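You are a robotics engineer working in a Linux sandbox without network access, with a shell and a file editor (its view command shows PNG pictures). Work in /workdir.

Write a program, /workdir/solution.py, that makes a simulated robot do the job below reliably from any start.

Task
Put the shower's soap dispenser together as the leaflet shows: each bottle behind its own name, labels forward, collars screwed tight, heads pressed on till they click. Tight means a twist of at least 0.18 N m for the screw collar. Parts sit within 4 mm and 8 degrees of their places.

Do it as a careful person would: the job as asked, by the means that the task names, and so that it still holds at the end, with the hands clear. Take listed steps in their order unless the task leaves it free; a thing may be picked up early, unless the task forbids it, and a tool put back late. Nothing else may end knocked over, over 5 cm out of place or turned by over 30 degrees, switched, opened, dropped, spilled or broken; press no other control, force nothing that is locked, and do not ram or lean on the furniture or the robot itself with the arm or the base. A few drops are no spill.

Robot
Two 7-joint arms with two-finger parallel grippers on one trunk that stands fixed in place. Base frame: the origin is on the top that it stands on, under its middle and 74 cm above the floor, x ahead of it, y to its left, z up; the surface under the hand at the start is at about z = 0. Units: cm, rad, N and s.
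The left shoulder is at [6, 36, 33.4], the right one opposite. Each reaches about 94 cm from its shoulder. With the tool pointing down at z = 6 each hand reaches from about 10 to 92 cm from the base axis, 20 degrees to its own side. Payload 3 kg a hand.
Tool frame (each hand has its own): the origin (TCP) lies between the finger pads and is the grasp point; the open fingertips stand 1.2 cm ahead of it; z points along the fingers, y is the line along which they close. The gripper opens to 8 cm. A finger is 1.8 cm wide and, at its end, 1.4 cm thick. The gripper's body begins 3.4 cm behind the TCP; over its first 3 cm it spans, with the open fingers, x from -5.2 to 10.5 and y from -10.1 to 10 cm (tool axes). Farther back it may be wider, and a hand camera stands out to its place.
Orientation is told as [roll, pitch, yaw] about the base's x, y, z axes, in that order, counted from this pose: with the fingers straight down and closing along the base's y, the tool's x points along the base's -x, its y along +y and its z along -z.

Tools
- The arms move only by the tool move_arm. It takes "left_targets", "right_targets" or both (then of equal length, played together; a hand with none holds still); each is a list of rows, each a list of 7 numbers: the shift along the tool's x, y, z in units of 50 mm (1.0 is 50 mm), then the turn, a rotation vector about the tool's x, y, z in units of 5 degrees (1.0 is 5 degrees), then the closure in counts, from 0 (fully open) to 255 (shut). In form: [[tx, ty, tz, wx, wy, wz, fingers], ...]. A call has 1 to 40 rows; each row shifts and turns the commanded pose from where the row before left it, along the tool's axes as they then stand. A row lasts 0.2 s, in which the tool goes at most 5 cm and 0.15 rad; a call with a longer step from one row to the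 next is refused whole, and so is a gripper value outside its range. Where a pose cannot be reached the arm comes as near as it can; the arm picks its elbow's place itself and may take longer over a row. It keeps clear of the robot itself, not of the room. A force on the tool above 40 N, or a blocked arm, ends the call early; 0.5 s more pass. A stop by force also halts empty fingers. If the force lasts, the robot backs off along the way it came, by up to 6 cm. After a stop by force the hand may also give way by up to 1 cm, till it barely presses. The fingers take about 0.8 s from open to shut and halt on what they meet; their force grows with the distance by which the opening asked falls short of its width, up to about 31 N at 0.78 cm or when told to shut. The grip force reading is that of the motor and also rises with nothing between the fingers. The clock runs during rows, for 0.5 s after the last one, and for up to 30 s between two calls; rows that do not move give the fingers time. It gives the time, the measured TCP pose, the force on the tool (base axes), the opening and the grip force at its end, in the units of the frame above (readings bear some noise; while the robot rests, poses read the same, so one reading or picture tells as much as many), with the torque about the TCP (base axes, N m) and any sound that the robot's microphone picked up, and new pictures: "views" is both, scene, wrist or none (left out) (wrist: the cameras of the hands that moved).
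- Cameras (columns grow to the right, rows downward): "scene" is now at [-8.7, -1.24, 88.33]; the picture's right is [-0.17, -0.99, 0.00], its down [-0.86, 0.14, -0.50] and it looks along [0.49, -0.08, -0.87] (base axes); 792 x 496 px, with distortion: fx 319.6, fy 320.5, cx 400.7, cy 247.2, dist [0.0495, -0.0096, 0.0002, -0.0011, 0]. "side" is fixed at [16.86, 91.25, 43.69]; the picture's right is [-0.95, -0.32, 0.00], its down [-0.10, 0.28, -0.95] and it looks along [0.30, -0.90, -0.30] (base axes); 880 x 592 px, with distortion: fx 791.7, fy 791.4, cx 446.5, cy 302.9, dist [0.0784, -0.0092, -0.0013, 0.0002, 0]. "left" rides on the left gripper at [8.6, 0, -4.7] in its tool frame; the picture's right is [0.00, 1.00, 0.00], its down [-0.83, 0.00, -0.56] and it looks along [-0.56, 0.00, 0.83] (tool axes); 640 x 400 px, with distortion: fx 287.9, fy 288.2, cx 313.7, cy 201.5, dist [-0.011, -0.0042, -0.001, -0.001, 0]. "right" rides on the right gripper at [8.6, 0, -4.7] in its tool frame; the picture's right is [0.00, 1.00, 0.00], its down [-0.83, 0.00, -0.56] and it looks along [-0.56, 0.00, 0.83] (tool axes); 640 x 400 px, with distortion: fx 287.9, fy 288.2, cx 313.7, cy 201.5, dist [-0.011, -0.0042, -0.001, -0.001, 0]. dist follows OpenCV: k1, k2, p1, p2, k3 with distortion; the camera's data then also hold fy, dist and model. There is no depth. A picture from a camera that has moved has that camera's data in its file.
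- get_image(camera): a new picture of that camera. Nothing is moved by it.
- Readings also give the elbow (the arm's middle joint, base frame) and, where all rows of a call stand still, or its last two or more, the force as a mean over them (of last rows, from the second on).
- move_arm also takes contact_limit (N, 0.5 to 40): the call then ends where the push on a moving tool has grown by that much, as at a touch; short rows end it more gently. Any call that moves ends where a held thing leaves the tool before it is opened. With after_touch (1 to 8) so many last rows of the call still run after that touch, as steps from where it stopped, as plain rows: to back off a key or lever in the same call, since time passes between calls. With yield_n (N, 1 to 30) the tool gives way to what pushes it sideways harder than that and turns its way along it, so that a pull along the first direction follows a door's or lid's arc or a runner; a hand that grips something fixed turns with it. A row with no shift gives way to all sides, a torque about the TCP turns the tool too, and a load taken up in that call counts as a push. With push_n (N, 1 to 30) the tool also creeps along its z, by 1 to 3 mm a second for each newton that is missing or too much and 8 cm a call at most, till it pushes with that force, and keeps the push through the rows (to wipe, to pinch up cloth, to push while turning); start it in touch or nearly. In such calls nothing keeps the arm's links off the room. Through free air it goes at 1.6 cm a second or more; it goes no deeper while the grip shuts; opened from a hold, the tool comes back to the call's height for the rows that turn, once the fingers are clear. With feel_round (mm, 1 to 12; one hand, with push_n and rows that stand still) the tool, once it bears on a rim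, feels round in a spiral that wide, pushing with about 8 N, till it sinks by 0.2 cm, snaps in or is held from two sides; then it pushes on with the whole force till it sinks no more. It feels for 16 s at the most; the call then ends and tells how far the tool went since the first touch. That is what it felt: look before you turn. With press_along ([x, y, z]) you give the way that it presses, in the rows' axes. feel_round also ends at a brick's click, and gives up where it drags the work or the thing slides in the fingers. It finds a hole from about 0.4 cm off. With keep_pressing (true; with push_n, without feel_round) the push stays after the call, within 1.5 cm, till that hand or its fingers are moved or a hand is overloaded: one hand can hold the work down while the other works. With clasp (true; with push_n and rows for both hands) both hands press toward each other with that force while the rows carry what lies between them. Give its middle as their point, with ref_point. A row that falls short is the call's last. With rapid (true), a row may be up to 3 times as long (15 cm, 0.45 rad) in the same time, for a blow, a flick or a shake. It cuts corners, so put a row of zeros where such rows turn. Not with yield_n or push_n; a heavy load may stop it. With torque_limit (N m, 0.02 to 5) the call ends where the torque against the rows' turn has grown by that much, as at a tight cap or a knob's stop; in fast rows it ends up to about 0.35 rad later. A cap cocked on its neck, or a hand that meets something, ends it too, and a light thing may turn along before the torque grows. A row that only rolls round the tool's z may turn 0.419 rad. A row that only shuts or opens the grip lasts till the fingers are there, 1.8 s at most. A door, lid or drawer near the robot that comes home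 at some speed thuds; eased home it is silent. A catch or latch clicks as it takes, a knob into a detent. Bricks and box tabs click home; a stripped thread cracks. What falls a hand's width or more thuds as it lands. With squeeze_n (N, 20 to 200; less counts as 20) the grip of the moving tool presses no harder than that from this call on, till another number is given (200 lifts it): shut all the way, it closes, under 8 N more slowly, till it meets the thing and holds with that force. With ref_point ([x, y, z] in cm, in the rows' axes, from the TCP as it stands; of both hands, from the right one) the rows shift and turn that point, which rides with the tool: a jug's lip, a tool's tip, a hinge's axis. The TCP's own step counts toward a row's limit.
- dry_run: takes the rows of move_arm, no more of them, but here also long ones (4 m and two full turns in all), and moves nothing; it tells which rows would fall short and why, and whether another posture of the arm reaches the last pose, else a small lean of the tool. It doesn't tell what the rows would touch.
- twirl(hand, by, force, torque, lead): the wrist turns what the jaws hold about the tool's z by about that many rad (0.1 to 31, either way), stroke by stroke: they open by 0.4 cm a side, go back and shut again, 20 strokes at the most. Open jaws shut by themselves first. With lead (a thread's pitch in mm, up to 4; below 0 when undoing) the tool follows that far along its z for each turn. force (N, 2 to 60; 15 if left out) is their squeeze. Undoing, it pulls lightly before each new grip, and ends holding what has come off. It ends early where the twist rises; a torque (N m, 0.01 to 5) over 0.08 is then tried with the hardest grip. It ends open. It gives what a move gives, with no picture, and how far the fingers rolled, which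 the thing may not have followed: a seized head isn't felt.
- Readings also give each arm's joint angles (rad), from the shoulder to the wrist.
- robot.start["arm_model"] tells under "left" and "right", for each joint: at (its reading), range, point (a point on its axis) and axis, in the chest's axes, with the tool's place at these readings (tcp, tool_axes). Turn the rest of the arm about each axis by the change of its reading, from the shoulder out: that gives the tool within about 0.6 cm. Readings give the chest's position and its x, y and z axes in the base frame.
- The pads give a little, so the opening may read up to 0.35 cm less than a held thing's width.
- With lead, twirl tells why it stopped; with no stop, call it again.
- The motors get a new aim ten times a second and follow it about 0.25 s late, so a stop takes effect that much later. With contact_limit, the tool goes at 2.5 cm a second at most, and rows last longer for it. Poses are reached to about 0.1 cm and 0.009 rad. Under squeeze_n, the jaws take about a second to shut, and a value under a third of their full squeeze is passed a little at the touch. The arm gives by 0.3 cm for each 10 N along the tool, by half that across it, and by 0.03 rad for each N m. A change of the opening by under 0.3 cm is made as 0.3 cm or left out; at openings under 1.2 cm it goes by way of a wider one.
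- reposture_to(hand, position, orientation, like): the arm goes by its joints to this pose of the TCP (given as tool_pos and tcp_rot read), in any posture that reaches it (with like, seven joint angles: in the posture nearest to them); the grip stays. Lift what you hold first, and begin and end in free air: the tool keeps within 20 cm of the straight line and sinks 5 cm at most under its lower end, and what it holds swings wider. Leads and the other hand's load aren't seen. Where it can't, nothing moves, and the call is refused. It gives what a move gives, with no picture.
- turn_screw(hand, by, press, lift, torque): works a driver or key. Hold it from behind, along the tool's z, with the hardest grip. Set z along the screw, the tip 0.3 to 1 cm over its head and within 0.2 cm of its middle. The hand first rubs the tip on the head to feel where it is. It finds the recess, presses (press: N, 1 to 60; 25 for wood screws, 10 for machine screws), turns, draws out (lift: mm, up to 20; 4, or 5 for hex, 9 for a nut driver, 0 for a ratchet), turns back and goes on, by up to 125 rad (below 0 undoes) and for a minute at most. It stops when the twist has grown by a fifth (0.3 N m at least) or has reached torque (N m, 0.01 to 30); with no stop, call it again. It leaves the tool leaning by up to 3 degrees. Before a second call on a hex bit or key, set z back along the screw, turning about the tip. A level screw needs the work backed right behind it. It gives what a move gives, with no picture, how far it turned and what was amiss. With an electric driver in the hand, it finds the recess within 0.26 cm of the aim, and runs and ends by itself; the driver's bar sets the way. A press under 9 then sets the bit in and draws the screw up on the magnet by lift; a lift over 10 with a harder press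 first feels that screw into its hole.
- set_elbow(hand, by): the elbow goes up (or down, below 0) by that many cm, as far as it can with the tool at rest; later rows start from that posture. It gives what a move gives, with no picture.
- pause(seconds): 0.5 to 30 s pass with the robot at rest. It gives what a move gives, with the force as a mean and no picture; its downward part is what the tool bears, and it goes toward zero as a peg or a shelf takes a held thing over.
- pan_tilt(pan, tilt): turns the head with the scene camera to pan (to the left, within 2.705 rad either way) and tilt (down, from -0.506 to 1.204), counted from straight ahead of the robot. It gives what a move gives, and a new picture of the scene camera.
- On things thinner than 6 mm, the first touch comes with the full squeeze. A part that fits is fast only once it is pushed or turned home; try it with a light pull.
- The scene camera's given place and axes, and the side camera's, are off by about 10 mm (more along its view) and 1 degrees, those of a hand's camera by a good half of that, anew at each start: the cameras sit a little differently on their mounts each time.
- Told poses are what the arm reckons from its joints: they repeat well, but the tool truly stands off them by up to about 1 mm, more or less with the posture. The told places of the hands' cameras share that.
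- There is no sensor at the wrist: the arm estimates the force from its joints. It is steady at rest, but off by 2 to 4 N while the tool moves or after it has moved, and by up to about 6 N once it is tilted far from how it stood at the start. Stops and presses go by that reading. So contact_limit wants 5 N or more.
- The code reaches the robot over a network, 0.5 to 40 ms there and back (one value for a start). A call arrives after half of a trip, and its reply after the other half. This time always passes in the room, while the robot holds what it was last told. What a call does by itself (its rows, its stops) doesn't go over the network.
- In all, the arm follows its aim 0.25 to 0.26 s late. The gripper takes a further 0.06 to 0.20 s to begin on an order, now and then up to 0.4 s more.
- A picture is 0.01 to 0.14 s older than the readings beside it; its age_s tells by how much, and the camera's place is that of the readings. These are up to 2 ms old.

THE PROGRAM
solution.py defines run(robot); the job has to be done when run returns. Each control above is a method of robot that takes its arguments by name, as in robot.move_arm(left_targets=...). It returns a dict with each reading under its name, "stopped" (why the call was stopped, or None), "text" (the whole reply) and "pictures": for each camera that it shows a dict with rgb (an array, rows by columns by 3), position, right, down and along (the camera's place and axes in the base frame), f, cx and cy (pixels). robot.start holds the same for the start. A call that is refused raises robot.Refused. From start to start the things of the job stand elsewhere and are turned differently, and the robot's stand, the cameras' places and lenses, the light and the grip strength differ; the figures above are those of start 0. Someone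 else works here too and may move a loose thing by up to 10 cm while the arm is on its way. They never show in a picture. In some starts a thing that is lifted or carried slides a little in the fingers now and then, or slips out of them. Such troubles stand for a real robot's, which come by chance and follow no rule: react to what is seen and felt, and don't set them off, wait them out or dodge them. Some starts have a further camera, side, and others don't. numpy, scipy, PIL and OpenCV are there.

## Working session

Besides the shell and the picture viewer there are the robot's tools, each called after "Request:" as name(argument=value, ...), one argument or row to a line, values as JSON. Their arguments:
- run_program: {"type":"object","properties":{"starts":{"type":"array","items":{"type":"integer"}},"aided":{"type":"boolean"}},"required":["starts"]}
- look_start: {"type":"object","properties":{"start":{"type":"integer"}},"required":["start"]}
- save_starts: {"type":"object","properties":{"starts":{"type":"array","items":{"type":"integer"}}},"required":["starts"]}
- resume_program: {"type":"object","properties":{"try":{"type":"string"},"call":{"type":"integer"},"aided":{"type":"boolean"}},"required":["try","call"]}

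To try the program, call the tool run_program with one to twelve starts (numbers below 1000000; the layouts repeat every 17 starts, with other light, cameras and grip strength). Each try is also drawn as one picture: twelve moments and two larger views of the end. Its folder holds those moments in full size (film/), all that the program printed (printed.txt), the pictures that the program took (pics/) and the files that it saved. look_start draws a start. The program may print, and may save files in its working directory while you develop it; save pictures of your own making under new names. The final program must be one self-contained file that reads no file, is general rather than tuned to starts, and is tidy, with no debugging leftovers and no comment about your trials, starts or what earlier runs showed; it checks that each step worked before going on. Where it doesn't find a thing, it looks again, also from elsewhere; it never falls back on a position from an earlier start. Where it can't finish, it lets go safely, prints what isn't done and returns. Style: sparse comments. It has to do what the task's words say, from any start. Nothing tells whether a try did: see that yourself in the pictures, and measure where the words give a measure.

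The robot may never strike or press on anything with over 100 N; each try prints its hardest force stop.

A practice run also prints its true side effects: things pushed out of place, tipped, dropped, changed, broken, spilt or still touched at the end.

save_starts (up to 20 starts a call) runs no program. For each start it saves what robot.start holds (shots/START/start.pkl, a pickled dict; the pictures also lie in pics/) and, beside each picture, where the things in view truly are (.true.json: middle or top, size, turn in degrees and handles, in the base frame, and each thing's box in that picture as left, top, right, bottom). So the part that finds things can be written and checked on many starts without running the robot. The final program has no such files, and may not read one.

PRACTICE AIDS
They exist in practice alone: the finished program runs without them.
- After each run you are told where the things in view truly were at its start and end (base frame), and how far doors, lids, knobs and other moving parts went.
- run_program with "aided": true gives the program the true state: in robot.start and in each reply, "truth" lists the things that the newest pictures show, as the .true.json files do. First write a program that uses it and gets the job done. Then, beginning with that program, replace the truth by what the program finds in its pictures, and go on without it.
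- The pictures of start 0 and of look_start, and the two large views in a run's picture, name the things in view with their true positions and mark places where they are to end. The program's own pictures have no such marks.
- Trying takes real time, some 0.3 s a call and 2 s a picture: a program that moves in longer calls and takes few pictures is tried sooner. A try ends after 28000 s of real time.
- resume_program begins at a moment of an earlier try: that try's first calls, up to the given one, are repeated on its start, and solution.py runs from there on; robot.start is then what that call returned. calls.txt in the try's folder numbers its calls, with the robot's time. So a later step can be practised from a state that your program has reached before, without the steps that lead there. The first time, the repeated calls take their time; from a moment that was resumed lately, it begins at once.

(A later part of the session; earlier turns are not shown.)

```bash
cd /workdir && sed -n 335,540p dev/b_motion.py
```

```text
# How far a thing is lifted straight up when taken, and lowered straight down into its place.
LIFT = {"tray": 4.0, "bottle": 7.0, "pump": 13.0, "collar": 3.5, "head": 3.5, "stand": 4.0}
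ENTRY = {"tray": 2.6, "bottle": 4.4, "pump": 12.3, "collar": 5.8, "head": 1.8, "stand": 0.0}
RELEASE, RETREAT, HOVER, SHOVE = 1.0, 6.0, 15.0, 8.0
ANY_TURN, ROUND, LEANS = range(0, 360, 15), np.arange(0, 360, 30), (0, 15, 30, 45, -15, -30)
# The tilts at which a thing may be let go on the table. A small one tips the rest of the way by itself.
TIPPED = (0, 15, 30, 45, 90, 100, 110, 180)
STOPS = {"tray": (0,), "bottle": (0, 90), "pump": (85,), "collar": TIPPED, "head": TIPPED, "stand": (0,)}
Grasps = namedtuple("Grasps", "tools widths costs alike firm leftover")
Plan = namedtuple("Plan", "cost arm grasp width posture direct stop")


@cache
def grasps(kind, fallen):
    """Tool poses in the thing's frame. Those that hold it alike, by its symmetry, share a number.

    leftover is the tilt that remains when the hand has turned it as far as the table lets it."""
    if kind == "tray":
        groups = [([(x, 0, 2.3, 0), (-x, 0, 2.3, 180)], 3.8, cost) for x, cost in ((-3, 0), (-5, 1), (0, 4), (3, 5))]
    elif kind == "stand":
        groups = [([(0, 0, 11.7, yaw)], 4.4, 0.0) for yaw in (0, 180)]
    elif kind == "bottle":
        heights = (9.6, 8.0, 5.5, 3.0, 1.3) if fallen else (9.6, 10.3)
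        groups = [([(0, 0, z, yaw)], 5.0, abs(z - 9.6)) for z in heights for yaw in (0, 90, 180, 270)]
    elif kind == "head":
        z = 1.1 if fallen else 1.5
        groups = [([(0, 0, z, 90 + off)], 2.15, abs(abs(off) - 15) / 40) for off in (0, 15, -15, 30, -30)]
        groups += [([(0, 0, z, 270 + off)], 2.15, 0.5 + abs(off) / 15) for off in (0, 15, -15, 30, -30)]
        groups += [([(0, -1.53, z + 0.2, yaw + off)], 5.2, 2 + abs(off) / 10) for off in (0, 10, -10) for yaw in (0, 180)]
    else:
        z, width = (2.4, 1.12) if kind == "pump" else (0.95 if fallen else 1.7, 3.35)
        groups = [([(0, 0, z, yaw) for yaw in ANY_TURN], width, 0.0)]
    leans, rows = range(-180, 180, 9) if fallen else LEANS, []
    for number, (lean, (spots, width, cost)) in enumerate(product(leans, groups)):
        for x, y, z, yaw in spots:
            height = z + HOLES[0][2, 3] * (kind == "pump")
            leftover = max(0, lean - min(53 + 4 * height, 90), -lean - min(18 + 5 * height, 58))
            strain = (min(abs(lean), 75) / (50 if fallen else 20 if lean > 0 else 12)) ** 2
            rows.append((pointing(x, y, z, yaw, lean), width, cost + strain, number, y == 0, leftover))
    return Grasps(*(np.array(column) for column in zip(*rows)))


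def widening(thing):
    """By how much the fingers open beyond the thing's width to take it."""
    return 1.2 if thing.fallen else 2.2


def off_floor(tools, floor):
    """The tool poses, lifted where the fingertips would meet the floor."""
    tips = tools[:, 2, 3] + 1.2 * tools[:, 2, 2] - 0.9 * np.abs(tools[:, 2, 0])
    return shifted(tools, np.clip(floor + 0.28 - tips, 0, 0.9)[:, None] * UP)


def tools_at(thing, pose):
    return off_floor(pose @ grasps(thing.kind, thing.fallen).tools, thing.floor(pose))


class Planner:
    def __init__(self, rig):
        self.rig = rig

    def options(self, thing, pose, taking, *but):
        """For each arm, the cost and the hovering posture of each grasp of the thing at that pose."""
        every, others, tools = grasps(thing.kind, thing.fallen), self.rig.solids(thing, *but), tools_at(thing, pose)
        solids = others + [(block, pose) for block in thing.shape if block.solid]
        rise, play = (LIFT[thing.kind], widening(thing)) if taking else (max(ENTRY[thing.kind], RETREAT), RELEASE)
        skin, usable, found = carry(pose, thing.skin)[::3], (every.firm | taking) & (tools[:, 2, 2] < -0.45), []
        for arm in self.rig.arms:
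            cost, postures = np.full(len(tools), np.inf), np.zeros((len(tools), 7))
            for width in set(every.widths[usable]):
                some = usable & (every.widths == width)
                cost[some], postures[some] = arm.rate(tools[some], width + play, solids, rise, HOVER)
            eyes = arm.aloft(raised(tools, rise), HOVER) if taking else raised(tools, ENTRY[thing.kind])
            for i in np.flatnonzero(np.isfinite(cost)):
                cost[i] += 3 * hidden(skin, (eyes[i] @ MOUNT)[:3, 3], others).mean() ** 2
            found.append((cost, postures))
        return found

    def match(self, thing, takes, puts, stop=None):
        """The best grasp for both taking and putting; stop is where the thing then stands, short of its goal."""
        every, plans = grasps(thing.kind, thing.fallen), []
        i, j = np.nonzero(every.alike[:, None] == every.alike)
        for arm, (take, first), (put, last) in zip(self.rig.arms, takes, puts):
            total = (take + every.costs)[i] + put[j] + 0.12 * np.abs(first[i] - last[j]).sum(1)
            a, b = i[total.argmin()], j[total.argmin()]
            grasp = inv(thing.pose) @ tools_at(thing, thing.pose)[a]
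            end = None if stop is None else stop @ every.tools[b] @ inv(every.tools[a])
            plans.append(Plan(total.min(), arm, grasp, every.widths[a], first[a], stop is None, end))
        return min(plans, key=lambda plan: plan.cost)

    def free_spots(self, thing):
        """Places on the table with room for the thing and a hand, and by how much each falls short of the best."""
        spots = np.array([(x, y, 2.0) for x in range(22, 60, 3) for y in range(-45, 46, 3)])
        room = clearance(spots[:, None], 0.0, self.rig.solids(thing)) - np.abs(thing.skin[:, :2]).max()
        merit = np.minimum(room, 11) - 0.12 * np.abs(spots[:, 1]) - 0.1 * np.abs(spots[:, 0] - 38)
        chosen = []
        for i in np.argsort(-merit):
            if room[i] > 2 and all(np.linalg.norm(spots[i, :2] - spot) > 9 for spot, _ in chosen):
                chosen.append((spots[i, :2], merit.max() - merit[i]))
        return chosen[:6]

    def detour(self, thing, takes, puts=None):
        """The way to a free spot on the table, at the cost of going on from there to the goal, if there is one."""
        if thing.fallen:
            ends = [(6 + grasps(thing.kind, True).leftover / 4, postures) for _, postures in takes]
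            return self.match(thing, takes, ends)._replace(direct=False)
        plans = [self.match(thing, takes, takes)._replace(cost=np.inf)]
        for spot, _ in self.free_spots(thing) * (thing.kind != "pump"):
            for yaw in range(0, {"tray": 180, "collar": 1, "stand": 1}.get(thing.kind, 360), 60):
                stop = frame(*spot, 0.0, yaw_of(thing.pose) + yaw)
                there = self.options(thing, stop, True)
                plan = self.match(thing, takes, there, stop)
                plans.append(plan._replace(cost=plan.cost + 2 + (self.match(thing, there, puts).cost if puts else 0)))
            if min(plan.cost for plan in plans) < (np.inf if puts else 9):
                break
        return min(plans, key=lambda plan: plan.cost)

    def plan(self, things, goal):
        """The easiest of these like things to take to the goal (with none: to stand on a free spot), and the way."""
        plans, tried = [], []
        for thing in sorted(things, key=lambda thing: thing.fallen):
            takes = self.options(thing, thing.pose, True)
            stand_up_first = goal is None or thing.fallen and thing.kind in ("collar", "head")
            puts = None if stand_up_first else self.options(thing, goal, False)
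            plans.append((self.match(thing, takes, puts) if puts else self.detour(thing, takes), thing))
            tried.append((self.match(thing, takes, takes).cost, thing, takes, puts))
            if plans[-1][0].cost < 4.5:
                break
        _, thing, takes, puts = min(tried, key=lambda entry: entry[0])
        if puts and min(plan.cost for plan, _ in plans) > 10:
            plans.append((self.detour(thing, takes, puts), thing))
        plan, thing = min(plans, key=lambda entry: entry[0].cost)
        return thing, plan

    def pinch(self, thing, *but):
        """How the fingers get round a thing's body from any side at all, only to bring it into the open."""
        body, plans = thing.body, []
        ways = list(product(ANY_TURN, (0, 15, 30, 42, -12, -24), (0.0, 0.6, -0.6)))
        tools = np.array([shifted(pointing(*body.mean(0), yaw, lean), x * frame(yaw=yaw)[:3, 0]) for yaw, lean, x in ways])
        tools, widths = off_floor(tools, thing.floor(thing.pose)), np.ptp(tools[:, :3, 1] @ body.T, axis=1).round(1)
        for arm, width in product(self.rig.arms, set(widths[widths + widening(thing) < 8])):
            some = tools[widths == width]
            costs, postures = arm.rate(some, width + widening(thing), self.rig.solids(*but), LIFT[thing.kind], HOVER)
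            costs += 3 * width + 3 * np.linalg.norm(some[:, :3, 3] - body.mean(0), axis=1)
            best = costs.argmin()
            plans.append(Plan(costs[best], arm, inv(thing.pose) @ some[best], width, postures[best], False, None))
        return min((plan for plan in plans if np.isfinite(plan.cost)), key=lambda plan: plan.cost, default=None)

    def hindrance(self, thing):
        """The nearest of the loose things but for which a hand could take the thing, if there is one."""
        laden = [other.base for other in self.rig.things]
        near = sorted((other for other in self.rig.loose(thing, *laden) if other.kind in LIFT),
                      key=lambda other: clearance(thing.body[None], 0.0, other.solids())[0])
        for count in range(1, min(len(near), 3) + 1):
            takes = self.options(thing, thing.pose, True, *near[:count])
            if np.isfinite(self.match(thing, takes, takes).cost) or self.pinch(thing, *near[:count]):
                return near[count - 1]

    def shove(self, thing):
        """How shut fingertips best move a thing out to where there is room: from behind it, or else on its top."""
        skin, others, plan = carry(thing.pose, thing.skin), self.rig.solids(thing), (np.inf,)
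        middle = thing.body.mean(0)

        def beyond(way, gap):
            line = middle + np.outer(np.arange(0, 16, 0.1), way)
            return line[(clearance(line[:, None], 0.0, thing.solids()) > gap).argmax()]

        turns = np.array([pointing(0, 0, 0, yaw, lean) @ frame(z=-1.2) for yaw in ANY_TURN for lean in LEANS])
        skimming = shifted(turns, (thing.floor(thing.pose) + 0.3 + 0.9 * np.abs(turns[:, 2, :1])) * UP)
        paths = np.array([np.outer(np.linspace(0.5, SHOVE, 5), frame(yaw=heading)[:3, 0]) for heading in ANY_TURN])
        rooms = np.array([clearance(skin + path[:, None], 0.0, others) for path in paths])
        merits = 2 * np.minimum(rooms[:, -1], 6) + 20 * np.minimum(rooms.min(1), 0)
        merits -= 0.4 * np.linalg.norm((middle + paths[:, -1] - (42, 0, 0)) * (1, 0.3, 0), axis=1)
        best = np.argsort(-merits)[:8]
        choices = [(shifted(turns, beyond(UP, 0.0) - 0.7 * UP), others, best, 12.0)]
        choices += [(shifted(skimming, beyond(-unit(paths[k, -1]), gap) * (1, 1, 0)), self.rig.solids(), [k], gap - 2)
                    for gap, k in product((2.0, 3.5), best)]
        for arm, (tools, solids, headings, extra) in product(self.rig.arms, choices):
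            costs, postures = arm.rate(tools, 0.0, solids, RETREAT, HOVER, least=0.1)
            costs += extra + 10 * (1 + tools[:, 2, 2])
            for i, k in product(np.argsort(costs)[:4], headings):
                if costs[i] - merits[k] < plan[0]:
                    onward = arm.rate(np.array([shifted(tools[i], step) for step in paths[k]]), 0.0, others, least=0.3)[0]
                    rival = costs[i] + onward.max() - merits[k], arm, tools[i], postures[i], paths[k, -1]
                    plan = rival if rival[0] < plan[0] else plan
        return plan[1:]

    def rests(self, thing, stop):
        """Poses on free spots at which the held thing may be let go, and their costs."""
        closing, skin = unit(inv(thing.place)[:3, 1] * [1, 1, 0]), np.vstack([PALM_SKIN, fingers(1.0)[0].corners])
        rests, solids = [(stop, -9.0)] * (stop is not None), self.rig.solids(thing)
        turns = [(twist(np.r_[0, 0, 0, np.radians(tilt) * closing]), abs(tilt) / 4)
                 for tilt in {side * tilt for tilt in STOPS[thing.kind] for side in (1, -1)}]
        for turn, cost in turns + [(shifted(thing.pose, -thing.pose[:3, 3]), 50.0)]:
            lie = thing.resting(turn)
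            tool = lie @ inv(thing.place)
            drop = max(0.4 - carry(tool, skin)[:, 2].min(), 0.0)
            if drop < 1.5 and tool[2, 2] < (0.1 if tool[2, 3] > 5 else -0.4):
                rests += [(frame(*spot, drop, yaw) @ lie, cost + 3 * drop + lack)
                          for spot, lack in self.free_spots(thing) for yaw in ANY_TURN[::2]]
        # What has to be laid down is easiest to take again with its top toward the robot.
        return [(pose, cost + 2 * pose[0, 2]) for pose, cost in rests
                if clearance(carry(pose, thing.skin)[None], 0.0, solids)[0] > 1]
```

```bash
cd /workdir && cat dev/dbg.py && cat dev/x3.py && cat dev/ed.py && cat dev/t87.py && cat dev/t88.py && cat dev/t84.py
```

```text
"""Development wrapper: logs steps, views and (in aided runs) errors against the truth to log.txt / log.pkl."""
import pickle,time,traceback,numpy as np,lib,builtins,copy
def wrap(g,drops=(),column=False,seed=0,resume=None):
    inner=g['run'];out=[];looks=[];S={}
    def log(*a):
        rig=S.get('rig');S['f'].write(f"[{rig.reading['time_s'] if rig else 0:6.1f} c{S['n']}] "+' '.join(str(x) for x in a)+'\n');S['f'].flush()
    def truth_err(thing,pose):
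        T=S['rig'].reading.get('truth') or S.get('truth')
        if not T or pose is None: return ''
        c=[t for t in lib.true_things(g,T) if t.name==thing.name]
        if not c: return ''
        t=min(c,key=lambda t:np.linalg.norm((t.pose-pose)[:3,3]));tn=g['TURNS'].get(t.kind,360)
        if t.kind=='bottle' and thing in S['scene'].faced: tn=360
        d=(pose-t.pose)[:3,3];y=(g['yaw_of'](pose)-g['yaw_of'](t.pose)+tn/2)%tn-tn/2
        return f"err {d[0]:.2f} {d[1]:.2f} {d[2]:.2f} yaw {y:.1f} tilt {t.tilt}/{np.degrees(np.arccos(np.clip(pose[2,2],-1,1))):.1f}"
    def patch(cls,name,show=None):
        f=getattr(cls,name)
        def w(self,*a,**k):
            if show: log('>',name,show(self,*a,**k))
            return f(self,*a,**k)
        setattr(cls,name,w)
    Rig,Arm,Scene,Job=g['Rig'],g['Arm'],g['Scene'],g['Job']
    call=Rig.call
    def call2(self,control,**a):
        S['rig']=self;S['n']+=1
        try: r=call(self,control,**a)
        except Exception as e: log('REFUSED',control,str(e)[:200],{k:np.round(x,2).tolist() for k,x in a.items() if k in('position','orientation','like')},'from',self.reading.get(a.get('hand','')+'_joint angles'));raise
        if r.get('truth'): S['truth']=r['truth']
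        if control=='twirl' or 'feel_round' in a or 'short' in r['text']:
            log('  TEXT',control,' / '.join(l for l in r['text'].split('\n') if not l.startswith(('left_','right_','chest','head pan','time_s','truth')))[:520],[r.get(h+'_joint angles') for h in('left','right') if a.get('hand')==h or h+'_targets' in a])
        if r.get('stopped') or r.get('heard') or control=='twirl' or 'feel_round' in a:
            h=a.get('hand') or ('left' if 'left_targets' in a else 'right')
            log('  ',control,h,'stopped:',str(r.get('stopped')).replace('stopped in','').replace('the force on the tool changed by as much as was asked','TOUCH').split(';')[0][:90],'heard:',r.get('heard'),r.get(h+'_tool_pos'),r.get(h+'_contact_force'),r.get(h+'_width'))
        return r
    Rig.call=call2
    look=Arm.look
    def look2(self):
        v=look(self);v.n=len(looks);r=self.rig.reading
        looks.append(dict(hand=self.name,pic=v.lens,reply={k:x for k,x in r.items() if k not in('pictures','text')},fix=self.fix,call=S['n'],fits=[],
            things=[(t.kind,t.colour,t.pose,type(t.base).__name__) for t in self.rig.things]))
        return v
    Arm.look=look2
    fit=g['fit']
    def fit2(thing,views,solids,guess,doubt,pivot=None):
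        r=fit(thing,views,solids,guess,doubt,pivot)
        who=traceback.extract_stack(limit=5);who=[w.name for w in who]
        if thing.kind!='label' and len(views)==1 and 'candidates' not in who and 'calibrate' not in who:
            looks[views[0].n]['fits'].append((thing.kind,thing.colour,guess,doubt,pivot,r.pose,r.score))
            d=g['apart'](guess,r.pose)
            if thing.kind=='label': return r
            if 'turned' in who and doubt[4]==6 and r.score<.6: return r
            if 'review' not in who or r.score<.6: log(f"    v{views[0].n} {[w for w in who[:-1] if w not in('place','<listcomp>')][-1]} {thing.name} s{r.score:.2f} n{r.seen} moved {d[0]:.2f}/{d[1]:.1f}",truth_err(thing,r.pose))
        return r
    g['fit']=fit2
    init=Scene.__init__
    def init2(self,rig): init(self,rig);S['scene']=self;S['rig']=rig;log('WALL',rig.wall)
    Scene.__init__=init2
    patch(Job,'take',lambda s,t,p,*a:f"{t.name} {p.arm.name} cost {p.cost:.1f} at {t.pose[:3,3].round(1)} lean {np.degrees(np.arccos(min(1,-(t.pose@p.grasp)[2,2]))):.0f} tilt {g['tilt_of'](t.pose):.0f} rel {np.degrees(np.arctan2(p.grasp[2,0],-p.grasp[2,2])):.0f} w {p.width} direct {p.direct}")
    arrive=Arm.arrive
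    def arrive2(self,goal,reply):
        ok=arrive(self,goal,reply)
        if not ok and not reply['stopped']: log('  OFF',self.name,np.round(g['apart'](goal,self.pose),2),goal[:3,3].round(1),self.joints)
        return ok
    Arm.arrive=arrive2
    patch(Job,'put',lambda s,a,seats,*b:len(seats));patch(Scene,'examine',lambda s,t,p:f"{t.name} {p[:3,3].round(1)} tilt {g['tilt_of'](p):.0f}");patch(Job,'screw',lambda s,*a:'')
    patch(Job,'release',lambda s,a,goal,*b:f"tcp z {a.pose[2,3]:.2f} over seat {a.load.pose[2,3]-goal[2,3]:.2f} tilt {g['tilt_of'](goal):.0f} floor {a.load.floor(goal):.1f}")
    patch(Scene,'search',lambda s,v,t,*a,**k:f"{len(v)} views {[x.name for x in t]}"+(str([(u['name'],u['centre'],u['yaw'],u['tilt']) for u in S.get('truth',[]) if any(x.kind in u['name'] and (x.colour or '') in u['name'] for x in t)]) if len(t)<3 else ''))
    patch(Job,'shove',lambda s,t:f"{t.name} {t.pose[:3,3].round(1)}")
    patch(Arm,'unwind',lambda s,n:f"{s.name} {s.pose[:3,3].round(1)} {s.joints}");patch(Arm,'sidestep',lambda s,n:f"{s.name} {s.pose[:3,3].round(1)} {n}")
    patch(Rig,'lose',lambda s,t:f"{t.name} {t.pose[:3,3].round(1)}")
    lower=Arm.lower
    def lower2(self,depth,step=.5):
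        z=self.pose[2,3];ok=lower(self,depth,step)
        if self.load and step<.3: log(f"  lowered {self.load.name} z {self.load.pose[2,3]:.2f} short {self.pose[2,3]-z+depth:.2f} F {self.read('contact_force')}")
        return ok
    Arm.lower=lower2
    push=Arm.push
    def push2(self,d):
        r=push(self,d);log(f"  push z {self.load.pose[2,3]:.2f} F {self.read('contact_force')}");return r
    Arm.push=push2
    search=Scene.search
    def search2(self,v,t,*a,**k):
        if not t: return
        search(self,v,t,*a,**k)
        for x in t:
            if k.get('fallen') and x.pose is not None: log('  FOUND',x.name,'centre',x.pivot(x.pose)[:3,3].round(1),'tilt',round(g['tilt_of'](x.pose)))
    Scene.search=search2
    face=Scene.face
    def face2(self,b,*a):
        was=b in self.faced;n=len(looks);r=face(self,b,*a)
        if not was: log('  FACE',b.name,r,'looks',len(looks)-n,truth_err(b,b.pose))
        return r
    Scene.face=face2
    if drops:
        put=Job.put;done=set()
        def put2(self,arm,seats,base=None,under=()):
            t=arm.load
            if base is self.caddy and t.kind in drops and t.kind not in done:
                done.add(t.kind);rng=np.random.default_rng(int(1000*abs(self.rig.robot.start['left_tool_pos'][0]))+len(done)+seed);goal=base.pose@seats[0][0]
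                f=rng.choice([0,0,0,0,rng.uniform(0,.5)]);T=arm.pose;h=max(0,(rng.uniform(4,15) if f==0 else 15 if t.kind in('bottle','tray') else 20)-t.floor(t.pose))
                if t.kind=='pump' and f==0: f=rng.uniform(.05,.35)
                arm.line(arm.aloft(T,T[2,3]+h));arm.line(g['shifted'](arm.pose,f*(goal-t.pose)[:3,3]*[1,1,0])@g['frame'](pitch=rng.uniform(-1,1)*(12 if t.kind in('bottle','pump','tray') else 35)))
                log('DROP',t.name,t.pose[:3,3].round(1),'f',round(f,2))
                arm.send([[0]*6+[int(255*(1-(arm.load_width+.6)/8))]]);arm.send([[0]*6+[255]]);arm.check_load()
            return put(self,arm,seats,base,under)
        Job.put=put2
    if column:
        def one(self):
            sc=self.scene;views=sc.survey();k=int(abs(self.rig.robot.start['left_tool_pos'][1])*100+seed)%3;W=g['WELLS']
            self.persist(lambda:[sc.face(b,views) for b in sc.bottles.values()]);under=None
            self.fit_on([sc.tray],0.0,g['SLOT_Y'],g['TRAY_Z'])
            for kind,z in (('bottle','BOTTLE_Z'),('pump','PUMP_Z'),('collar','COLLAR_START'),('head','HEAD_END')):
                for j in range(3):
                    if kind=='bottle': k=(k+1)%3;t=sc.bottles[sc.order[k]]
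                    else: t=getattr(sc,kind+'s')[(j+k)%3]
                    try:
                        t=self.fit_on([t],*W[k],g[z],*([pump] if kind=='head' else [under] if under else []));log('STAGE DONE',kind,j);break
                    except g['Stuck'] as e:
                        log('PRINT STAGE FAILED',kind,e)
                        if any(a.load for a in self.rig.arms): raise
                        for x in sc.lost(): self.rig.things.remove(x)
                if kind=='bottle': under=t
                if kind=='pump': pump=t
            log('COLUMN DONE')
        Job.run=one
    if resume and isinstance(resume[0],int):
        st=pickle.load(open(f'/workdir/shots/{resume[0]%17}/start.pkl','rb'))
        def fresh(self):
            sc=self.scene;rig=self.rig;T=lib.true_things(g,lib.layout(resume[0]%17));used=[];F=g['frame']
            for t in rig.things:
                c=[u for u in T if u.name==t.name and u not in used]
                if c: used.append(c[0]);t.set(c[0].pose)
            sc.tray.set(sc.caddy.pose@F(0,g['SLOT_Y'],g['TRAY_Z']),sc.caddy);sc.order=list(g['COLOURS'])
            for k,w in enumerate(g['WELLS']):
                for t,z in ((list(sc.bottles.values())[k],'BOTTLE_Z'),(sc.pumps[k],'PUMP_Z'),(sc.collars[k],'COLLAR_END'),(sc.heads[k],'HEAD_END')): t.set(sc.caddy.pose@F(*w,g[z]),sc.caddy)
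                sc.pumps[k].set(sc.pumps[k].pose,sc.collars[k]);sc.pumps[k].shape=sc.pumps[k].shape[3:]
            for a in rig.arms: a.closure=int(255*(1-min(a.width,8)/8))
            exec(resume[1],dict(g,self=self,sc=sc,rig=rig,log=log,S=S));log('RESUME DONE')
        Job.run=fresh
    elif resume:
        rn,n,code=resume;RL=pickle.load(open(f'/workdir/runs/{rn}/log.pkl','rb'));st=pickle.load(open(f'/workdir/shots/{int(rn.split("start")[1])%17}/start.pkl','rb'))
        def again(self):
            sc=self.scene;e=RL[n];rig=self.rig
            for a in rig.arms: a.fix=[x for x in RL[:n+1] if x['hand']==a.name][-1]['fix'];a.closure=int(255*(1-min(a.width,8)/8))
            if len(e['things'])<len(rig.things): rig.things.remove(sc.leaflet)
            for t,(k,c,p,b) in zip(rig.things,e['things']): t.set(p)
            for t,(k,c,p,b) in zip(rig.things,e['things']):
                if b=='Thing': t.set(p,sc.stand if k=='pump' and p[2,3]<12.6 else sc.caddy)
            sc.order=list(g['COLOURS']);sc.faced=set(b for b in sc.bottles.values() if b.pose is not None and not b.fallen)
            exec(code,dict(g,self=self,sc=sc,rig=rig,log=log));log('RESUME DONE')
        Job.run=again
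    def run(robot):
        if resume:
            for k in st: robot.start.setdefault(k,st[k])
            robot.start['pictures']=st['pictures']
        S['f']=open('log.txt','w');S['n']=0;t0=time.process_time()
        def pr(*a):
            log('PRINT',*a)
            if 'ot done' in str(a[0]): builtins.print(*a)
        g['print']=pr
        try: inner(robot)
        except Exception: log(traceback.format_exc());builtins.print(traceback.format_exc()[-900:])
        finally:
            log('cpu',round(time.process_time()-t0));pickle.dump(looks,open('log.pkl','wb'))
    return run
h=sc.heads[2];h.set(frame(41,-4.5,0))
calibrate(rig,sc.caddy,sc.circle(30.0,(120,0,-120),15,rig.arms))
h.haunts=[h.pose];rig.lose(h)
self.fit_on([h],*WELLS[2],HEAD_END,sc.collars[2],sc.pumps[2])
if self.stand_home is not None: self.persist(self.return_stand)
def sub(f, a, b, n=1):
    s=open(f).read()
    assert s.count(a)>=1, (f, a[:60])
    assert n!=1 or s.count(a)==1, (f, 'many', a[:60])
    open(f,'w').write(s.replace(a,b))
def between(f, a, z, b):
    s=open(f).read(); i=s.index(a); j=s.index(z,i) if z else len(s)
    open(f,'w').write(s[:i]+b+s[j:])
A,B,C,D,E=[f'/workdir/dev/{n}.py' for n in ('a_model','b_motion','c_vision','d_scene','e_job')]
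G='/workdir/dev/dbg.py'
from t84 import *
rows=[l.split() for f in ('m0','m1') for l in open(f'../v/{f}.txt')]
part=int(sys.argv[1])
for r in [r for r in sorted(rows,key=lambda r:r[3]) if r[3] in('none','top','behind')][part::2]:
    i=int(r[0]);rng=np.random.default_rng(i);job,rig,sc,th,goal=case(i%17,r[1],rng);pl=job.planner;t0=time.process_time()
    p=pl.pinch(th)
    if p: out=f'pinch {p.cost:.1f} w {p.width}'
    else:
        o=pl.hindrance(th);out='nothing'
        if o: q=pl.plan([o],None)[1];out=f'move {o.name} {q.cost:.1f} {None if q.stop is None else q.stop[:2,3]}'
    print(i,r[1],r[3],out,round(time.process_time()-t0),flush=True)
from rep import *
from t63 import put
run='050_start109';look(run,0);L=LOGS[run];seen=[]
for n in range(len(L)):
    p=L[n]['things'][-1][2]
    if p is None or any(apart(p,q)[0]<.03 for q in seen) or p[2,3]>5: continue
    seen.append(p);job,rig,e=state(run,n);sc=job.scene;th=sc.heads[2];pl=job.planner
    for q in sc.pumps: q.shape=q.shape[3:]
    for a in rig.arms: put(rig,a,a.home_posture)
    rig.things.remove(sc.stand);a=pl.pinch(th);s=pl.shove(th)
    print(n,p[:3,3],round(tilt_of(p)),'pinch',a and round(a.cost,1),'shove',s and (s[1][:3,3],s[3]))
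from t63 import *
import time
def case(layout,kind,rng):
    job,rig,sc=world(layout,0)
    for p in sc.pumps: p.shape=p.shape[3:]
    th=(sc.heads if kind=='head' else sc.collars)[2];was=rig.things
    rig.things=[t for t in rig.things if t.pose is not None]
    if kind=='head':
        src=th.pose
        for k in range(2): sc.heads[k].set(sc.caddy.pose@frame(*WELLS[k],HEAD_END),sc.caddy)
    else: src=sc.heads[0].pose@frame()
    goal=sc.caddy.pose@frame(*WELLS[2],HEAD_END if kind=='head' else COLLAR_START)
    lies=[l for l in th.lies() if abs(np.sin(np.radians(2*tilt_of(l))))<.3]
    while True:
        f=rng.uniform(.3,1.1);p=(1-f)*src[:2,3]+f*(sc.caddy.pose@frame(*WELLS[rng.integers(3)]))[:2,3]+rng.normal(0,4,2)
        lie=lies[rng.integers(len(lies))] if rng.random()<.4 or kind!='head' else lies[-1-rng.integers(2)]
        pose=frame(*p,0,rng.uniform(0,360))@lie
        if clearance(carry(pose,th.skin)[None],0.0,rig.solids(th))[0]>0.02: break
    th.set(pose)
    for a in rig.arms: put(rig,a,a.home_posture)
    return job,rig,sc,th,goal
if __name__=='__main__':
    part=int(sys.argv[1])
    for i in range(part,170,2):
        rng=np.random.default_rng(i);kind='head' if i%5<3 else 'collar'
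        job,rig,sc,th,goal=case(i%17,kind,rng);pl=job.planner;t0=time.time()
        def ok(*but): t=pl.options(th,th.pose,True,*but);return np.isfinite(pl.match(th,t,t).cost)
        r='take'
        if not ok():
            if pl.hindrance(th): r='hind'
            else:
                s=pl.shove(th);r='none' if not s else 'top' if s[1][2,3]>2.6+0 and np.hypot(*(s[1]-th.pivot(th.pose))[:2,3])<1.5 else 'behind'
            r+=' stand_helps' if ok(sc.stand) else ''
        print(i,kind,round(tilt_of(th.pose)),r,flush=True)
```

```bash
cd /workdir && cat dev/d_scene.py && sed -n 150,262p dev/a_model.py
```

```text
# ---------------------------------------------------------------- keeping track of the things

# The score from which a fit is believed, and how far off a first guess of the turn may be.
SURE = {"caddy": 0.55, "leaflet": 0.5, "stand": 0.5, "tray": 0.55, "bottle": 0.6, "pump": 0.5, "collar": 0.7, "head": 0.62}
SWING = {"caddy": 4, "leaflet": 5, "stand": 5, "tray": 5, "bottle": 12, "pump": 0, "collar": 0, "head": 20}
HUES = np.array([(-0.6, 1.2, -0.6), (0.35, -0.1, -0.25), (-0.6, -0.2, 0.8)])
SPOTS = [(22, 20), (48, 20), (22, -20), (48, -20)]
MORE_SPOTS = [(35, 0), (18, 0), (55, 0), (35, 38), (35, -38), (58, 38), (58, -38), (20, -45), (20, 45)]


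def sure(thing, pose):
    return SURE[thing.kind] - 0.1 * (thing.kind == "collar" and on_side(pose))


def merit(found):
    return found.score * found.seen ** 0.15


def around(pose, reach):
    x, y = pose[:2, 3]
    return max(x - reach, TABLE[0]), min(x + reach, TABLE[1]), max(y - reach, TABLE[2]), min(y + reach, TABLE[3])


class Scene:
    def __init__(self, rig):
        self.rig, self.faced, self.decoys, self.doubts = rig, set(), [], []
        self.caddy, self.leaflet, self.stand, self.tray = map(Thing, ("caddy", "leaflet", "stand", "tray"))
        self.bottles = {colour: Thing("bottle", colour) for colour in COLOURS}
        self.pumps, self.collars, self.heads = ([Thing(kind) for _ in WELLS] for kind in ("pump", "collar", "head"))
        rig.things = [self.caddy, self.leaflet, self.stand, *self.bottles.values(), self.tray,
                      *self.pumps, *self.collars, *self.heads]

    def lost(self):
        return [thing for thing in self.rig.things if thing.place is None]

    def peer(self, poses, arm=None, extra=0.0):
        """A view from one of these poses, by the hand that holds something or else by the one that is out."""
        arms = [arm for arm in self.rig.arms if arm.load] or ([arm] if arm else self.rig.arms)
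        for arm in sorted(arms, key=lambda arm: np.linalg.norm(arm.pose[:3, 3] - poses[:, :3, 3].mean(0))):
            if arm.visit(poses, extra):
                if not arm.load and arm.closure:
                    arm.grip(8.0)
                return [arm.look()]
        return []

    def overlook(self, spot, distance=48.0):
        return self.peer(vantages(np.r_[spot, 0.0], distance, ROUND, (34, 20)))

    def front_view(self, face, width, before=()):
        """A view of a face that looks along its -y, from where it shows best but for the views had before."""
        points, solids = carry(face, np.outer(np.linspace(-0.5, 0.5, 9), (width, 0, 0))), self.rig.solids()
        yaws = yaw_of(face) + 90 + np.arange(-60, 61, 15)
        poses = np.vstack([vantages(face[:3, 3], distance, yaws, (0, 12, 22, -12)) for distance in (30, 38, 46)])
        eyes = (poses @ MOUNT)[:, :3, 3]
        extra = np.linalg.norm(eyes - face[:3, 3], axis=1) ** 2 / (20 * (eyes - face[:3, 3]) @ -face[:3, 1])
        extra += [8 * hidden(points, eye, solids).mean() for eye in eyes]
        for view in before:
            extra += 20 * (np.linalg.norm(eyes - view.camera[:3, 3], axis=1) < 8)
        return self.peer(poses, extra=extra)

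    def vacant(self, thing, poses):
        """Which of these poses nothing else takes up. A bottle is unmistakable, and may have pushed small things aside."""
        core = thing.skin + 0.5 * (thing.skin.mean(0) - thing.skin)
        points = carry_all(np.array(poses), np.vstack([core, thing.shape[0].pose[:3, 3]]))
        but = [other for other in self.rig.things if other.base is thing or thing.colour and other.kind in PARTS]
        return clearance(points, 0.0, self.rig.solids(thing, *but)) > -0.2

    def borne(self, thing, pose):
        """Whether the thing would stay at that pose: flat on the table, or in touch with something."""
        flat = abs(np.sin(np.radians(2 * tilt_of(pose)))) < 0.45 and abs(thing.floor(pose)) < 0.6
        return flat or clearance(carry(pose, thing.skin)[None], 0.0, self.rig.solids(thing))[0] < 0.8

    def right_colour(self, thing, pose, views):
        if not thing.colour:
            return True
        faces = [pose @ frame(z=10.4, roll=-90)] + [pose @ frame(z=1.6, yaw=yaw) @ frame(y=-2.5) for yaw in (0, 90, 180, 270)]
        patches = [view.patch(face, (-1.8, 1.8), (-1.0, 0.0, 1.0), self.rig.solids(thing)) for face in faces for view in views]
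        patches = [patch for patch in patches if patch is not None]
        return bool(patches) and list(COLOURS)[(HUES @ np.median(patches, 0)).argmax()] == thing.colour

    def place(self, thing, views, guess, play):
        swing = SWING[thing.kind] or 10 * (tilt_of(guess) > 12)
        known, thing.place = thing.place, guess  # what rides on it would be there, too
        solids, thing.place = self.rig.solids(thing), known
        return fit(thing, views, solids, guess, (play, play, 0, 0, 0, swing * min(play, 1)))

    def candidates(self, thing, views, region, count, fallen=False, grace=0.0):
        """The places in the region that look most like the thing, the best first."""
        lies = thing.lies() if fallen else [np.eye(4)]
        lies += [raised(lie, CADDY_TOP) for lie in lies if fallen and abs(np.sin(np.radians(2 * tilt_of(lie)))) < 0.2]
        guesses = thing.haunts * fallen
        for lie in lies:
            poses = [pose for _, pose in sorted(scan(thing, views, region, lie), key=lambda peak: -peak[0])[:150]]
            poses = [pose for pose in poses if all(apart(pose, decoy)[0] > 2.5 for decoy in self.decoys)]
            guesses += [pose for pose, free in zip(poses, self.vacant(thing, poses)) if free][:count] if poses else []
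        fits = [self.place(thing, views, pose, 3.0 if thing is self.leaflet else 1.0) for pose in guesses]
        for found in sorted(fits, key=merit, reverse=True)[:5 * fallen]:
            free = fit(thing, views, self.rig.solids(thing), found.pose, (0.7, 0.7, 1.5, 12, 12, 8))
            fits.append(free._replace(score=free.score - 0.06))
        fits = [found for found in fits if found.score + grace > sure(thing, found.pose) and found.seen > 15]
        return sorted((found for found in fits if self.borne(thing, found.pose)), key=merit, reverse=True)

    def search(self, views, things, region=TABLE, fallen=False, grace=0.0):
        """Give a pose to each of these lost things that the views show. What scores within the grace is noted as a doubt."""
        for name in dict.fromkeys(thing.name for thing in things if fallen or thing.kind != "pump"):
            like = [thing for thing in things if thing.name == name]
            for found in self.candidates(like[0], views, region, 3 if fallen else 4 + 2 * len(like), fallen, grace):
                if like and self.vacant(like[0], [found.pose])[0] and self.right_colour(like[0], found.pose, views):
                    self.faced.discard(like[0])
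                    if found.score > sure(like[0], found.pose):
                        like.pop(0).set(found.pose)
                    else:
                        self.doubts.append((like[0], found))

    def survey(self):
        rig, views = self.rig, []
        for arm in rig.arms:
            arm.surface()
        for spot in SPOTS:
            views += self.peer(vantages(np.r_[spot, 0.0], 48.0, [0], [34]), rig.arms[spot[1] < 0]) or self.overlook(spot)
        for spot in MORE_SPOTS:
            fits = [found for view in views for found in self.candidates(self.caddy, [view], TABLE, 2) if found.seen > 100]
            if fits:
                self.caddy.set(max(fits, key=lambda found: found.score * found.seen ** 0.5).pose)
                break
            views += self.overlook(spot)
        else:
            raise Stuck("the caddy is nowhere to be seen")
        calibrate(rig, self.caddy, views)
        self.search(views, [self.leaflet])
        close = self.circle(30.0 if self.leaflet.pose is not None else 40.0, (120, 0, -120), 15, rig.arms[::-1])
        calibrate(rig, self.caddy, views + close)
        self.leaflet.set(None)
        self.search(views, [self.leaflet])
        views += close
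        self.search(views, self.lost())
        for pump, hole in zip(self.pumps, HOLES):
            pump.base, pump.place = self.stand, hole
        self.recover(views)
        views += self.circle(15.0, (60, -60), 30, rig.arms)
        calibrate(rig, self.caddy, views)
        self.order = self.read_names(views)
        return views

    def circle(self, distance, sides, step, arms):
        """Views of the caddy from about these sides, by each hand."""
        middle, front, steps = self.caddy.pose[:3, 3] + CADDY_TOP * UP, yaw_of(self.caddy.pose) + 90, np.arange(-3, 4)
        return [view for arm, side in product(arms, sides) for view in
                self.peer(vantages(middle, distance, front + side + step * steps, (0, 15)), arm, np.repeat(steps ** 2 / 4, 2))]

    def examine(self, thing, pose):
        """Look from several sides at where a thing seems to lie. It is lost unless these views show it."""
        middle, distance, views = thing.pivot(pose), 17 + np.ptp(thing.corners, axis=0).max(), []
        for yaws in np.reshape(ROUND, (3, 4)):
            for farther, leans in ((0, (0, 15, 30)), (9, (0, 15, 30)), (14, (-15, 0, 15, 45, 56))):
                fresh = self.peer(vantages(middle[:3, 3], distance + farther, yaws, leans))
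                views += fresh
                if fresh:
                    break
        thing.set(None)
        thing.haunts = thing.haunts[:2] + [pose]
        if views:
            self.search(views, [thing], around(middle, 8), fallen=True, grace=0.12)
            self.review(views[-1], middle[:3, 3], thing)
        if thing.pose is None:
            thing.haunts.pop()
            self.decoys.append(pose)
        elif thing.kind == "collar" and on_side(thing.pose) and thing.pose[:2, 2] @ pose[:2, 2] < 0:
            thing.set(thing.pose @ frame(z=1.9, roll=180))  # on its side it looks alike either way round

    def recover(self, views=()):
        """Look for what is lost: first where it was last seen, then all over the table."""
        views, last_seen = list(views), self.rig.last_seen
        for thing in self.lost():
            if thing in last_seen and thing.floor(last_seen[thing]) < 2:
                self.examine(thing, last_seen[thing])
        self.decoys = []
        spots = [(last_seen[thing][:2, 3] + aside, 38.0) for thing in self.lost() if thing in last_seen
                 for aside in ((0, 0), (-7, 12), (-7, -12), (12, 0))]
        for spot, distance in spots + [(spot, 42.0) for spot in MORE_SPOTS + SPOTS]:
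            if not self.lost():
                break
            fresh = self.overlook(spot, distance) or self.overlook(spot, distance + 12)
            views += fresh
            for some in (fresh, views[-4:]) if fresh else ():
                self.search(some, [thing for thing in self.lost() if thing not in last_seen])
            for thing in [thing for thing in self.lost() if thing in last_seen and fresh]:
                self.search(views[-2:], [thing], around(fresh[0].camera, 36), fallen=True)
                if thing.pose is not None:
                    self.examine(thing, thing.pose)
        for thing, found in sorted(self.doubts, key=lambda doubt: -merit(doubt[1])):
            if thing.pose is None:
                thing.set(found.pose)
        self.decoys, self.doubts = [], []
        if self.lost() == [self.leaflet]:
            self.rig.things.remove(self.leaflet)
        if self.lost():
            raise Stuck(f"the {self.lost()[0].name} is nowhere to be seen")

    def read_names(self, views):
        """The colours of the caddy's name plates, from its left to its right."""
        front, tried = self.caddy.pose @ frame(y=-6.5, z=1.8), []
        for _ in range(6):
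            totals = dict.fromkeys(permutations(range(3)), 0.0)
            for view in views + tried:
                plates = [view.patch(front @ frame(x), np.linspace(-2.8, 2.8, 15), (-0.6, -0.2, 0.2, 0.6), self.rig.solids())
                          for x, _ in WELLS]
                for order in totals if all(plate is not None for plate in plates) else ():
                    totals[order] += sum(HUES[hue] @ plate for hue, plate in zip(order, plates))
            second, best = sorted(totals, key=totals.get)[-2:]
            if totals[best] > totals[second] + 0.1:
                return [list(COLOURS)[hue] for hue in best]
            tried += self.front_view(front, 21.0, tried)
        raise Stuck("the names on the caddy cannot be read")

    def label_scores(self, bottle, views):
        """For each face, how clearly it bears a label's outline; nan if it is not seen."""
        scores, label, solids = np.full(4, np.nan), Thing("label", bottle.colour), self.rig.solids()
        for side, view in product(range(4), views):
            turned = bottle.pose @ frame(yaw=90 * side)
            if unit(carry(inv(turned @ label.shape[0].pose), view.camera[:3, 3]))[2] > 0.25:
                found = fit(label, [view], solids, turned, (0.15, 0.15, 0, 0, 0, 1.5))
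                scores[side] = np.fmax(scores[side], found.score) if found.seen > 13 else scores[side]
        return scores

    def face(self, bottle, views=()):
        """Turn a standing bottle's frame so that its front is the face with the label; False if that is not seen."""
        if bottle in self.faced or bottle.fallen:
            return bottle in self.faced
        scores = self.label_scores(bottle, views)
        for steep, side in product((False, True), (0, 2, 1, 3)):
            if not scores[side] < 0.4 and not (scores > 0.6).any():
                turned = bottle.pose @ frame(yaw=90 * side)
                yaws = yaw_of(turned) + 90 + np.array([0, 20, -20, 40, -40])
                fresh = (self.overlook(carry(turned, np.array([0, -14.0, 0]))[:2], 36.0) if steep
                         else self.peer(vantages(bottle.pose[:3, 3] + 5 * UP, 28.0, yaws, (0, 12))))
                for view in fresh:
                    self.confirm(bottle, view)
                scores = np.fmax(scores, self.label_scores(bottle, fresh))
        if (scores > 0.6).any() or (scores < 0.4).sum() == 3:
            bottle.set(bottle.pose @ frame(yaw=90 * np.nan_to_num(scores, nan=0.5).argmax()), bottle.base)
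            self.faced.add(bottle)
        return bottle in self.faced

    def share_shown(self, thing, view):
        edges = outline(thing, thing.pose, view.camera, 0.02)
        shown = view.shows(carry(thing.pose, edges.points), self.rig.solids(thing))
        return shown.mean() if len(shown) else 0.0

    def follow(self, thing, view):
        """Bring a loose thing's pose up to date. False if it has been moved, or is lost."""
        was, found = thing.pose, self.place(thing, [view], thing.pose, 0.6)
        if found.score < sure(thing, was) and thing.kind in PARTS and thing.kind != "pump" and not thing.fallen:
            rivals = [rival for rival in self.candidates(thing, [view], around(was, 13), 3)
                      if rival.score > max(found.score + 0.2, 0.7) and rival.seen > found.seen / 2
                      and self.right_colour(thing, rival.pose, [view])]
            if rivals and np.linalg.norm(rivals[0].pose[:3, 3] - was[:3, 3]) > 0.7:
                self.faced.discard(thing)
                thing.set(rivals[0].pose)
                return False
        if found.score < sure(thing, was) - 0.15:
            self.rig.lose(thing)
            return False
        thing.set(found.pose, thing.base)
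        return True

    def confirm(self, thing, view, share=0.25):
        if self.share_shown(thing, view) > share and not self.follow(thing, view):
            raise Slipped(f"the {thing.name} is not where it was")

    def review(self, view, spot, *but):
        """Check the loose things near a spot; True if they all are where they were."""
        near = [thing for thing in self.rig.loose(self.leaflet, *but)
                if np.linalg.norm(carry(thing.pose, thing.skin)[:, :2] - spot[:2], axis=1).min() < 22]
        return all([self.follow(thing, view) for thing in near if self.share_shown(thing, view) > 0.6])

def label_shape(tint):
    return [Block(3.92, 5.16, 0.0, 0.0, (*np.negative(tint[:3]), 0.3, 0), base=frame(y=-2.5, z=6.38, roll=90))]


# Each thing's front is its -y side.
WELLS = [(-7.8, 2.81), (0.0, 2.81), (7.8, 2.81)]
SLOT_Y = -3.42
BOARD, UNDERSIDE, SPOUT = frame(y=-9.2, z=0.1, roll=60), frame(roll=180), frame(z=1.68, roll=90)
SHAPES = {
    "caddy": [Block(24.0, 13.0, 0.0, 3.6, PALE, radius=0.33, bevel=0.12), Block(20.2, 4.03, 3.55, 3.55, DARK, y=SLOT_Y)]
    + [Block(5.15, 5.15, 3.5, 3.5, DARK, x, y) for x, y in WELLS],
    "tray": [Block(20.0, 3.8, 0.0, 2.1, BLACK, radius=0.4, bevel=0.13), Block(19.5, 3.3, 2.05, 2.05, DARK, within=17.0)],
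    "pump": [disc(0.55, -10.8, -3.0, PALE), disc(1.4, -2.6, 0.0, PALE), disc(2.3, 0.0, 0.2, PALE),
             disc(1.28, 0.2, 1.3, PALE), disc(1.12, 1.3, 3.25, PALE), disc(0.62, 3.25, 4.0, PALE)],
    "collar": [disc(3.35, 0.0, 1.9, PALE, lying=True), disc(3.32, 1.9, 1.9, PALE, lying=False),
               disc(1.4, 1.9, 1.9, DULL, lying=False), disc(3.32, 0.0, 0.0, PALE, base=UNDERSIDE, lying=False),
               disc(2.65, 0.0, 0.0, DULL, base=UNDERSIDE, lying=False)],
    "head": [disc(2.16, 0.0, 2.11, BLACK, bevel=0.08), disc(0.6, 0.9, 3.45, BLACK, base=SPOUT),
             disc(0.6, -0.1, 0.69, BLACK, base=SPOUT @ frame(z=3.45, roll=55))],
    "stand": [Block(20.0, 4.4, 11.4, 12.2, WOOD), Block(20.0, 8.0, 0.0, 1.0, WOOD),
              Block(1.0, 4.4, 1.0, 11.4, x=-9.5), Block(1.0, 4.4, 1.0, 11.4, x=9.5)],
    "leaflet": [Block(42.0, 30.2, -0.3, 0.3, PALE, y=15.1, base=BOARD), Block(42.0, 19.3, 0.0, 0.4),
                Block(34.0, 9.0, 0.0, 16.0, y=4.8)],
}
PARTS = ("tray", "bottle", "pump", "collar", "head")
TILTS = {"bottle": (0, 25, 45, 68, 90, 110), "pump": (40, 65, 85, 105), "tray": (0, 90, 180),
         "collar": (0, 45, 90, 110, 180, 225), "head": (0, 180)}
CADDY_TOP, HOLES = 3.6, [frame(x, 0.0, 12.2) for x in (-6.0, 0.0, 6.0)]
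TRAY_Z, BOTTLE_Z, PUMP_Z = 2.8, 1.0, 13.2
COLLAR_START, COLLAR_END, THREAD_LEAD = 12.7, 11.75, 0.3
HEAD_START, HEAD_END = 17.0, 16.45

TABLE = (-4.0, 77.0, -62.0, 58.0)
FIXTURES = [disc(9.6, 0, 8), Block(22, 6, 7, 11, x=-3.5), Block(14, 6, 11, 95, x=-5)]
WALL = Block(20, 400, 0, 200, x=10)
for side in (36, -36):
    FIXTURES += [disc(14, 0, 12, x=6, y=side), disc(12.6, 12, 39, x=6, y=side), Block(20, 19.5, 0, 2.5, x=-2, y=side),
                 Block(16, 16, 0, 12, x=-2, y=side)]

PALM = [Block(5.6, 20.2, -10.5, -3.5), Block(2.6, 4.4, -9.0, -3.9, x=-3.9), Block(3.8, 3.6, -7.6, -3.4, x=8.7),
        Block(5.0, 2.0, -10.5, -6.0, x=5.0), Block(2.0, 7.0, -13.5, -10.5, y=7.0), Block(2.0, 7.0, -13.5, -10.5, y=-7.0)]
PALM_SKIN = np.vstack([block.skin(1.4) for block in PALM])


def fingers(width):
    return [Block(sx, sy, z0, z1, y=side * (width / 2 + gap + sy / 2)) for side in (1, -1)
            for sx, sy, gap, z0, z1 in ((1.8, 1.45, 0.0, -0.9, 1.2), (2.1, 2.0, 0.5, -3.5, -0.9))]


class Thing:
    """A thing rides with its base (the caddy, the stand or an arm), if it has one. With no pose, it is lost."""

    def __init__(self, kind, colour=None):
        self.kind, self.colour, self.base, self.place, self.haunts = kind, colour, None, None, []
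        self.shape = {"bottle": bottle_shape, "label": label_shape}[kind](COLOURS[colour]) if colour else SHAPES[kind]
        self.name = f"{colour} {kind}" if colour else kind
        self.corners = np.vstack([block.corners for block in self.shape])
        self.skin = np.vstack([block.skin() for block in self.shape if block.solid] or [self.corners])

    @property
    def pose(self):
        if self.base is None or self.place is None:
            return self.place
        return None if self.base.pose is None else self.base.pose @ self.place

    @property
    def body(self):
        return carry(self.pose, self.shape[self.kind == "pump"].corners)

    @property
    def fallen(self):
        return bool(tilt_of(self.pose) > 12)

    def set(self, pose, base=None):
        self.base, self.place = base, pose if base is None else inv(base.pose) @ pose

    def pivot(self, pose):
        """A level frame to turn the thing about."""
        return frame(*(carry(pose, self.shape[0].pose[:3, 3]) if tilt_of(pose) > 1 else pose[:3, 3]))

    def floor(self, pose):
        return carry(pose, self.corners)[:, 2].min()

    def resting(self, turn):
        """Its pose when it touches the table at the origin, turned so."""
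        middle = (self.corners.min(0) + self.corners.max(0)) / 2
        return shifted(turn, -carry(turn, middle) * [1, 1, 0] - self.floor(turn) * UP)

    def lies(self):
        """The ways in which it may come to rest on the table, or lean on something."""
        turns = [frame(roll=tilt) for tilt in TILTS.get(self.kind, [0])]
        turns += [frame(pitch=side * 90) @ frame(yaw=side * 11) for side in (1, -1) if self.kind == "head"]
        return [self.resting(turn) for turn in turns]

    def solids(self):
        pose = self.pose
        return [] if pose is None else [(block, pose) for block in self.shape if block.solid]


def clearance(points, radii, solids):
    """The least gap between each set of balls (sets, balls, 3) and the solids."""
    least = np.full(len(points), 99.0)
    low, high = points.min(1) - 12, points.max(1) + 12
    for block, T in solids:
        corners = carry(T, block.corners)
        near = ((low < corners.max(0)) & (high > corners.min(0))).all(1)
        if near.any():
            least[near] = np.minimum(least[near], (block.distance(T, points[near]) - radii).min(1))
    return least


def hidden(points, eye, solids, margin=0.1):
```

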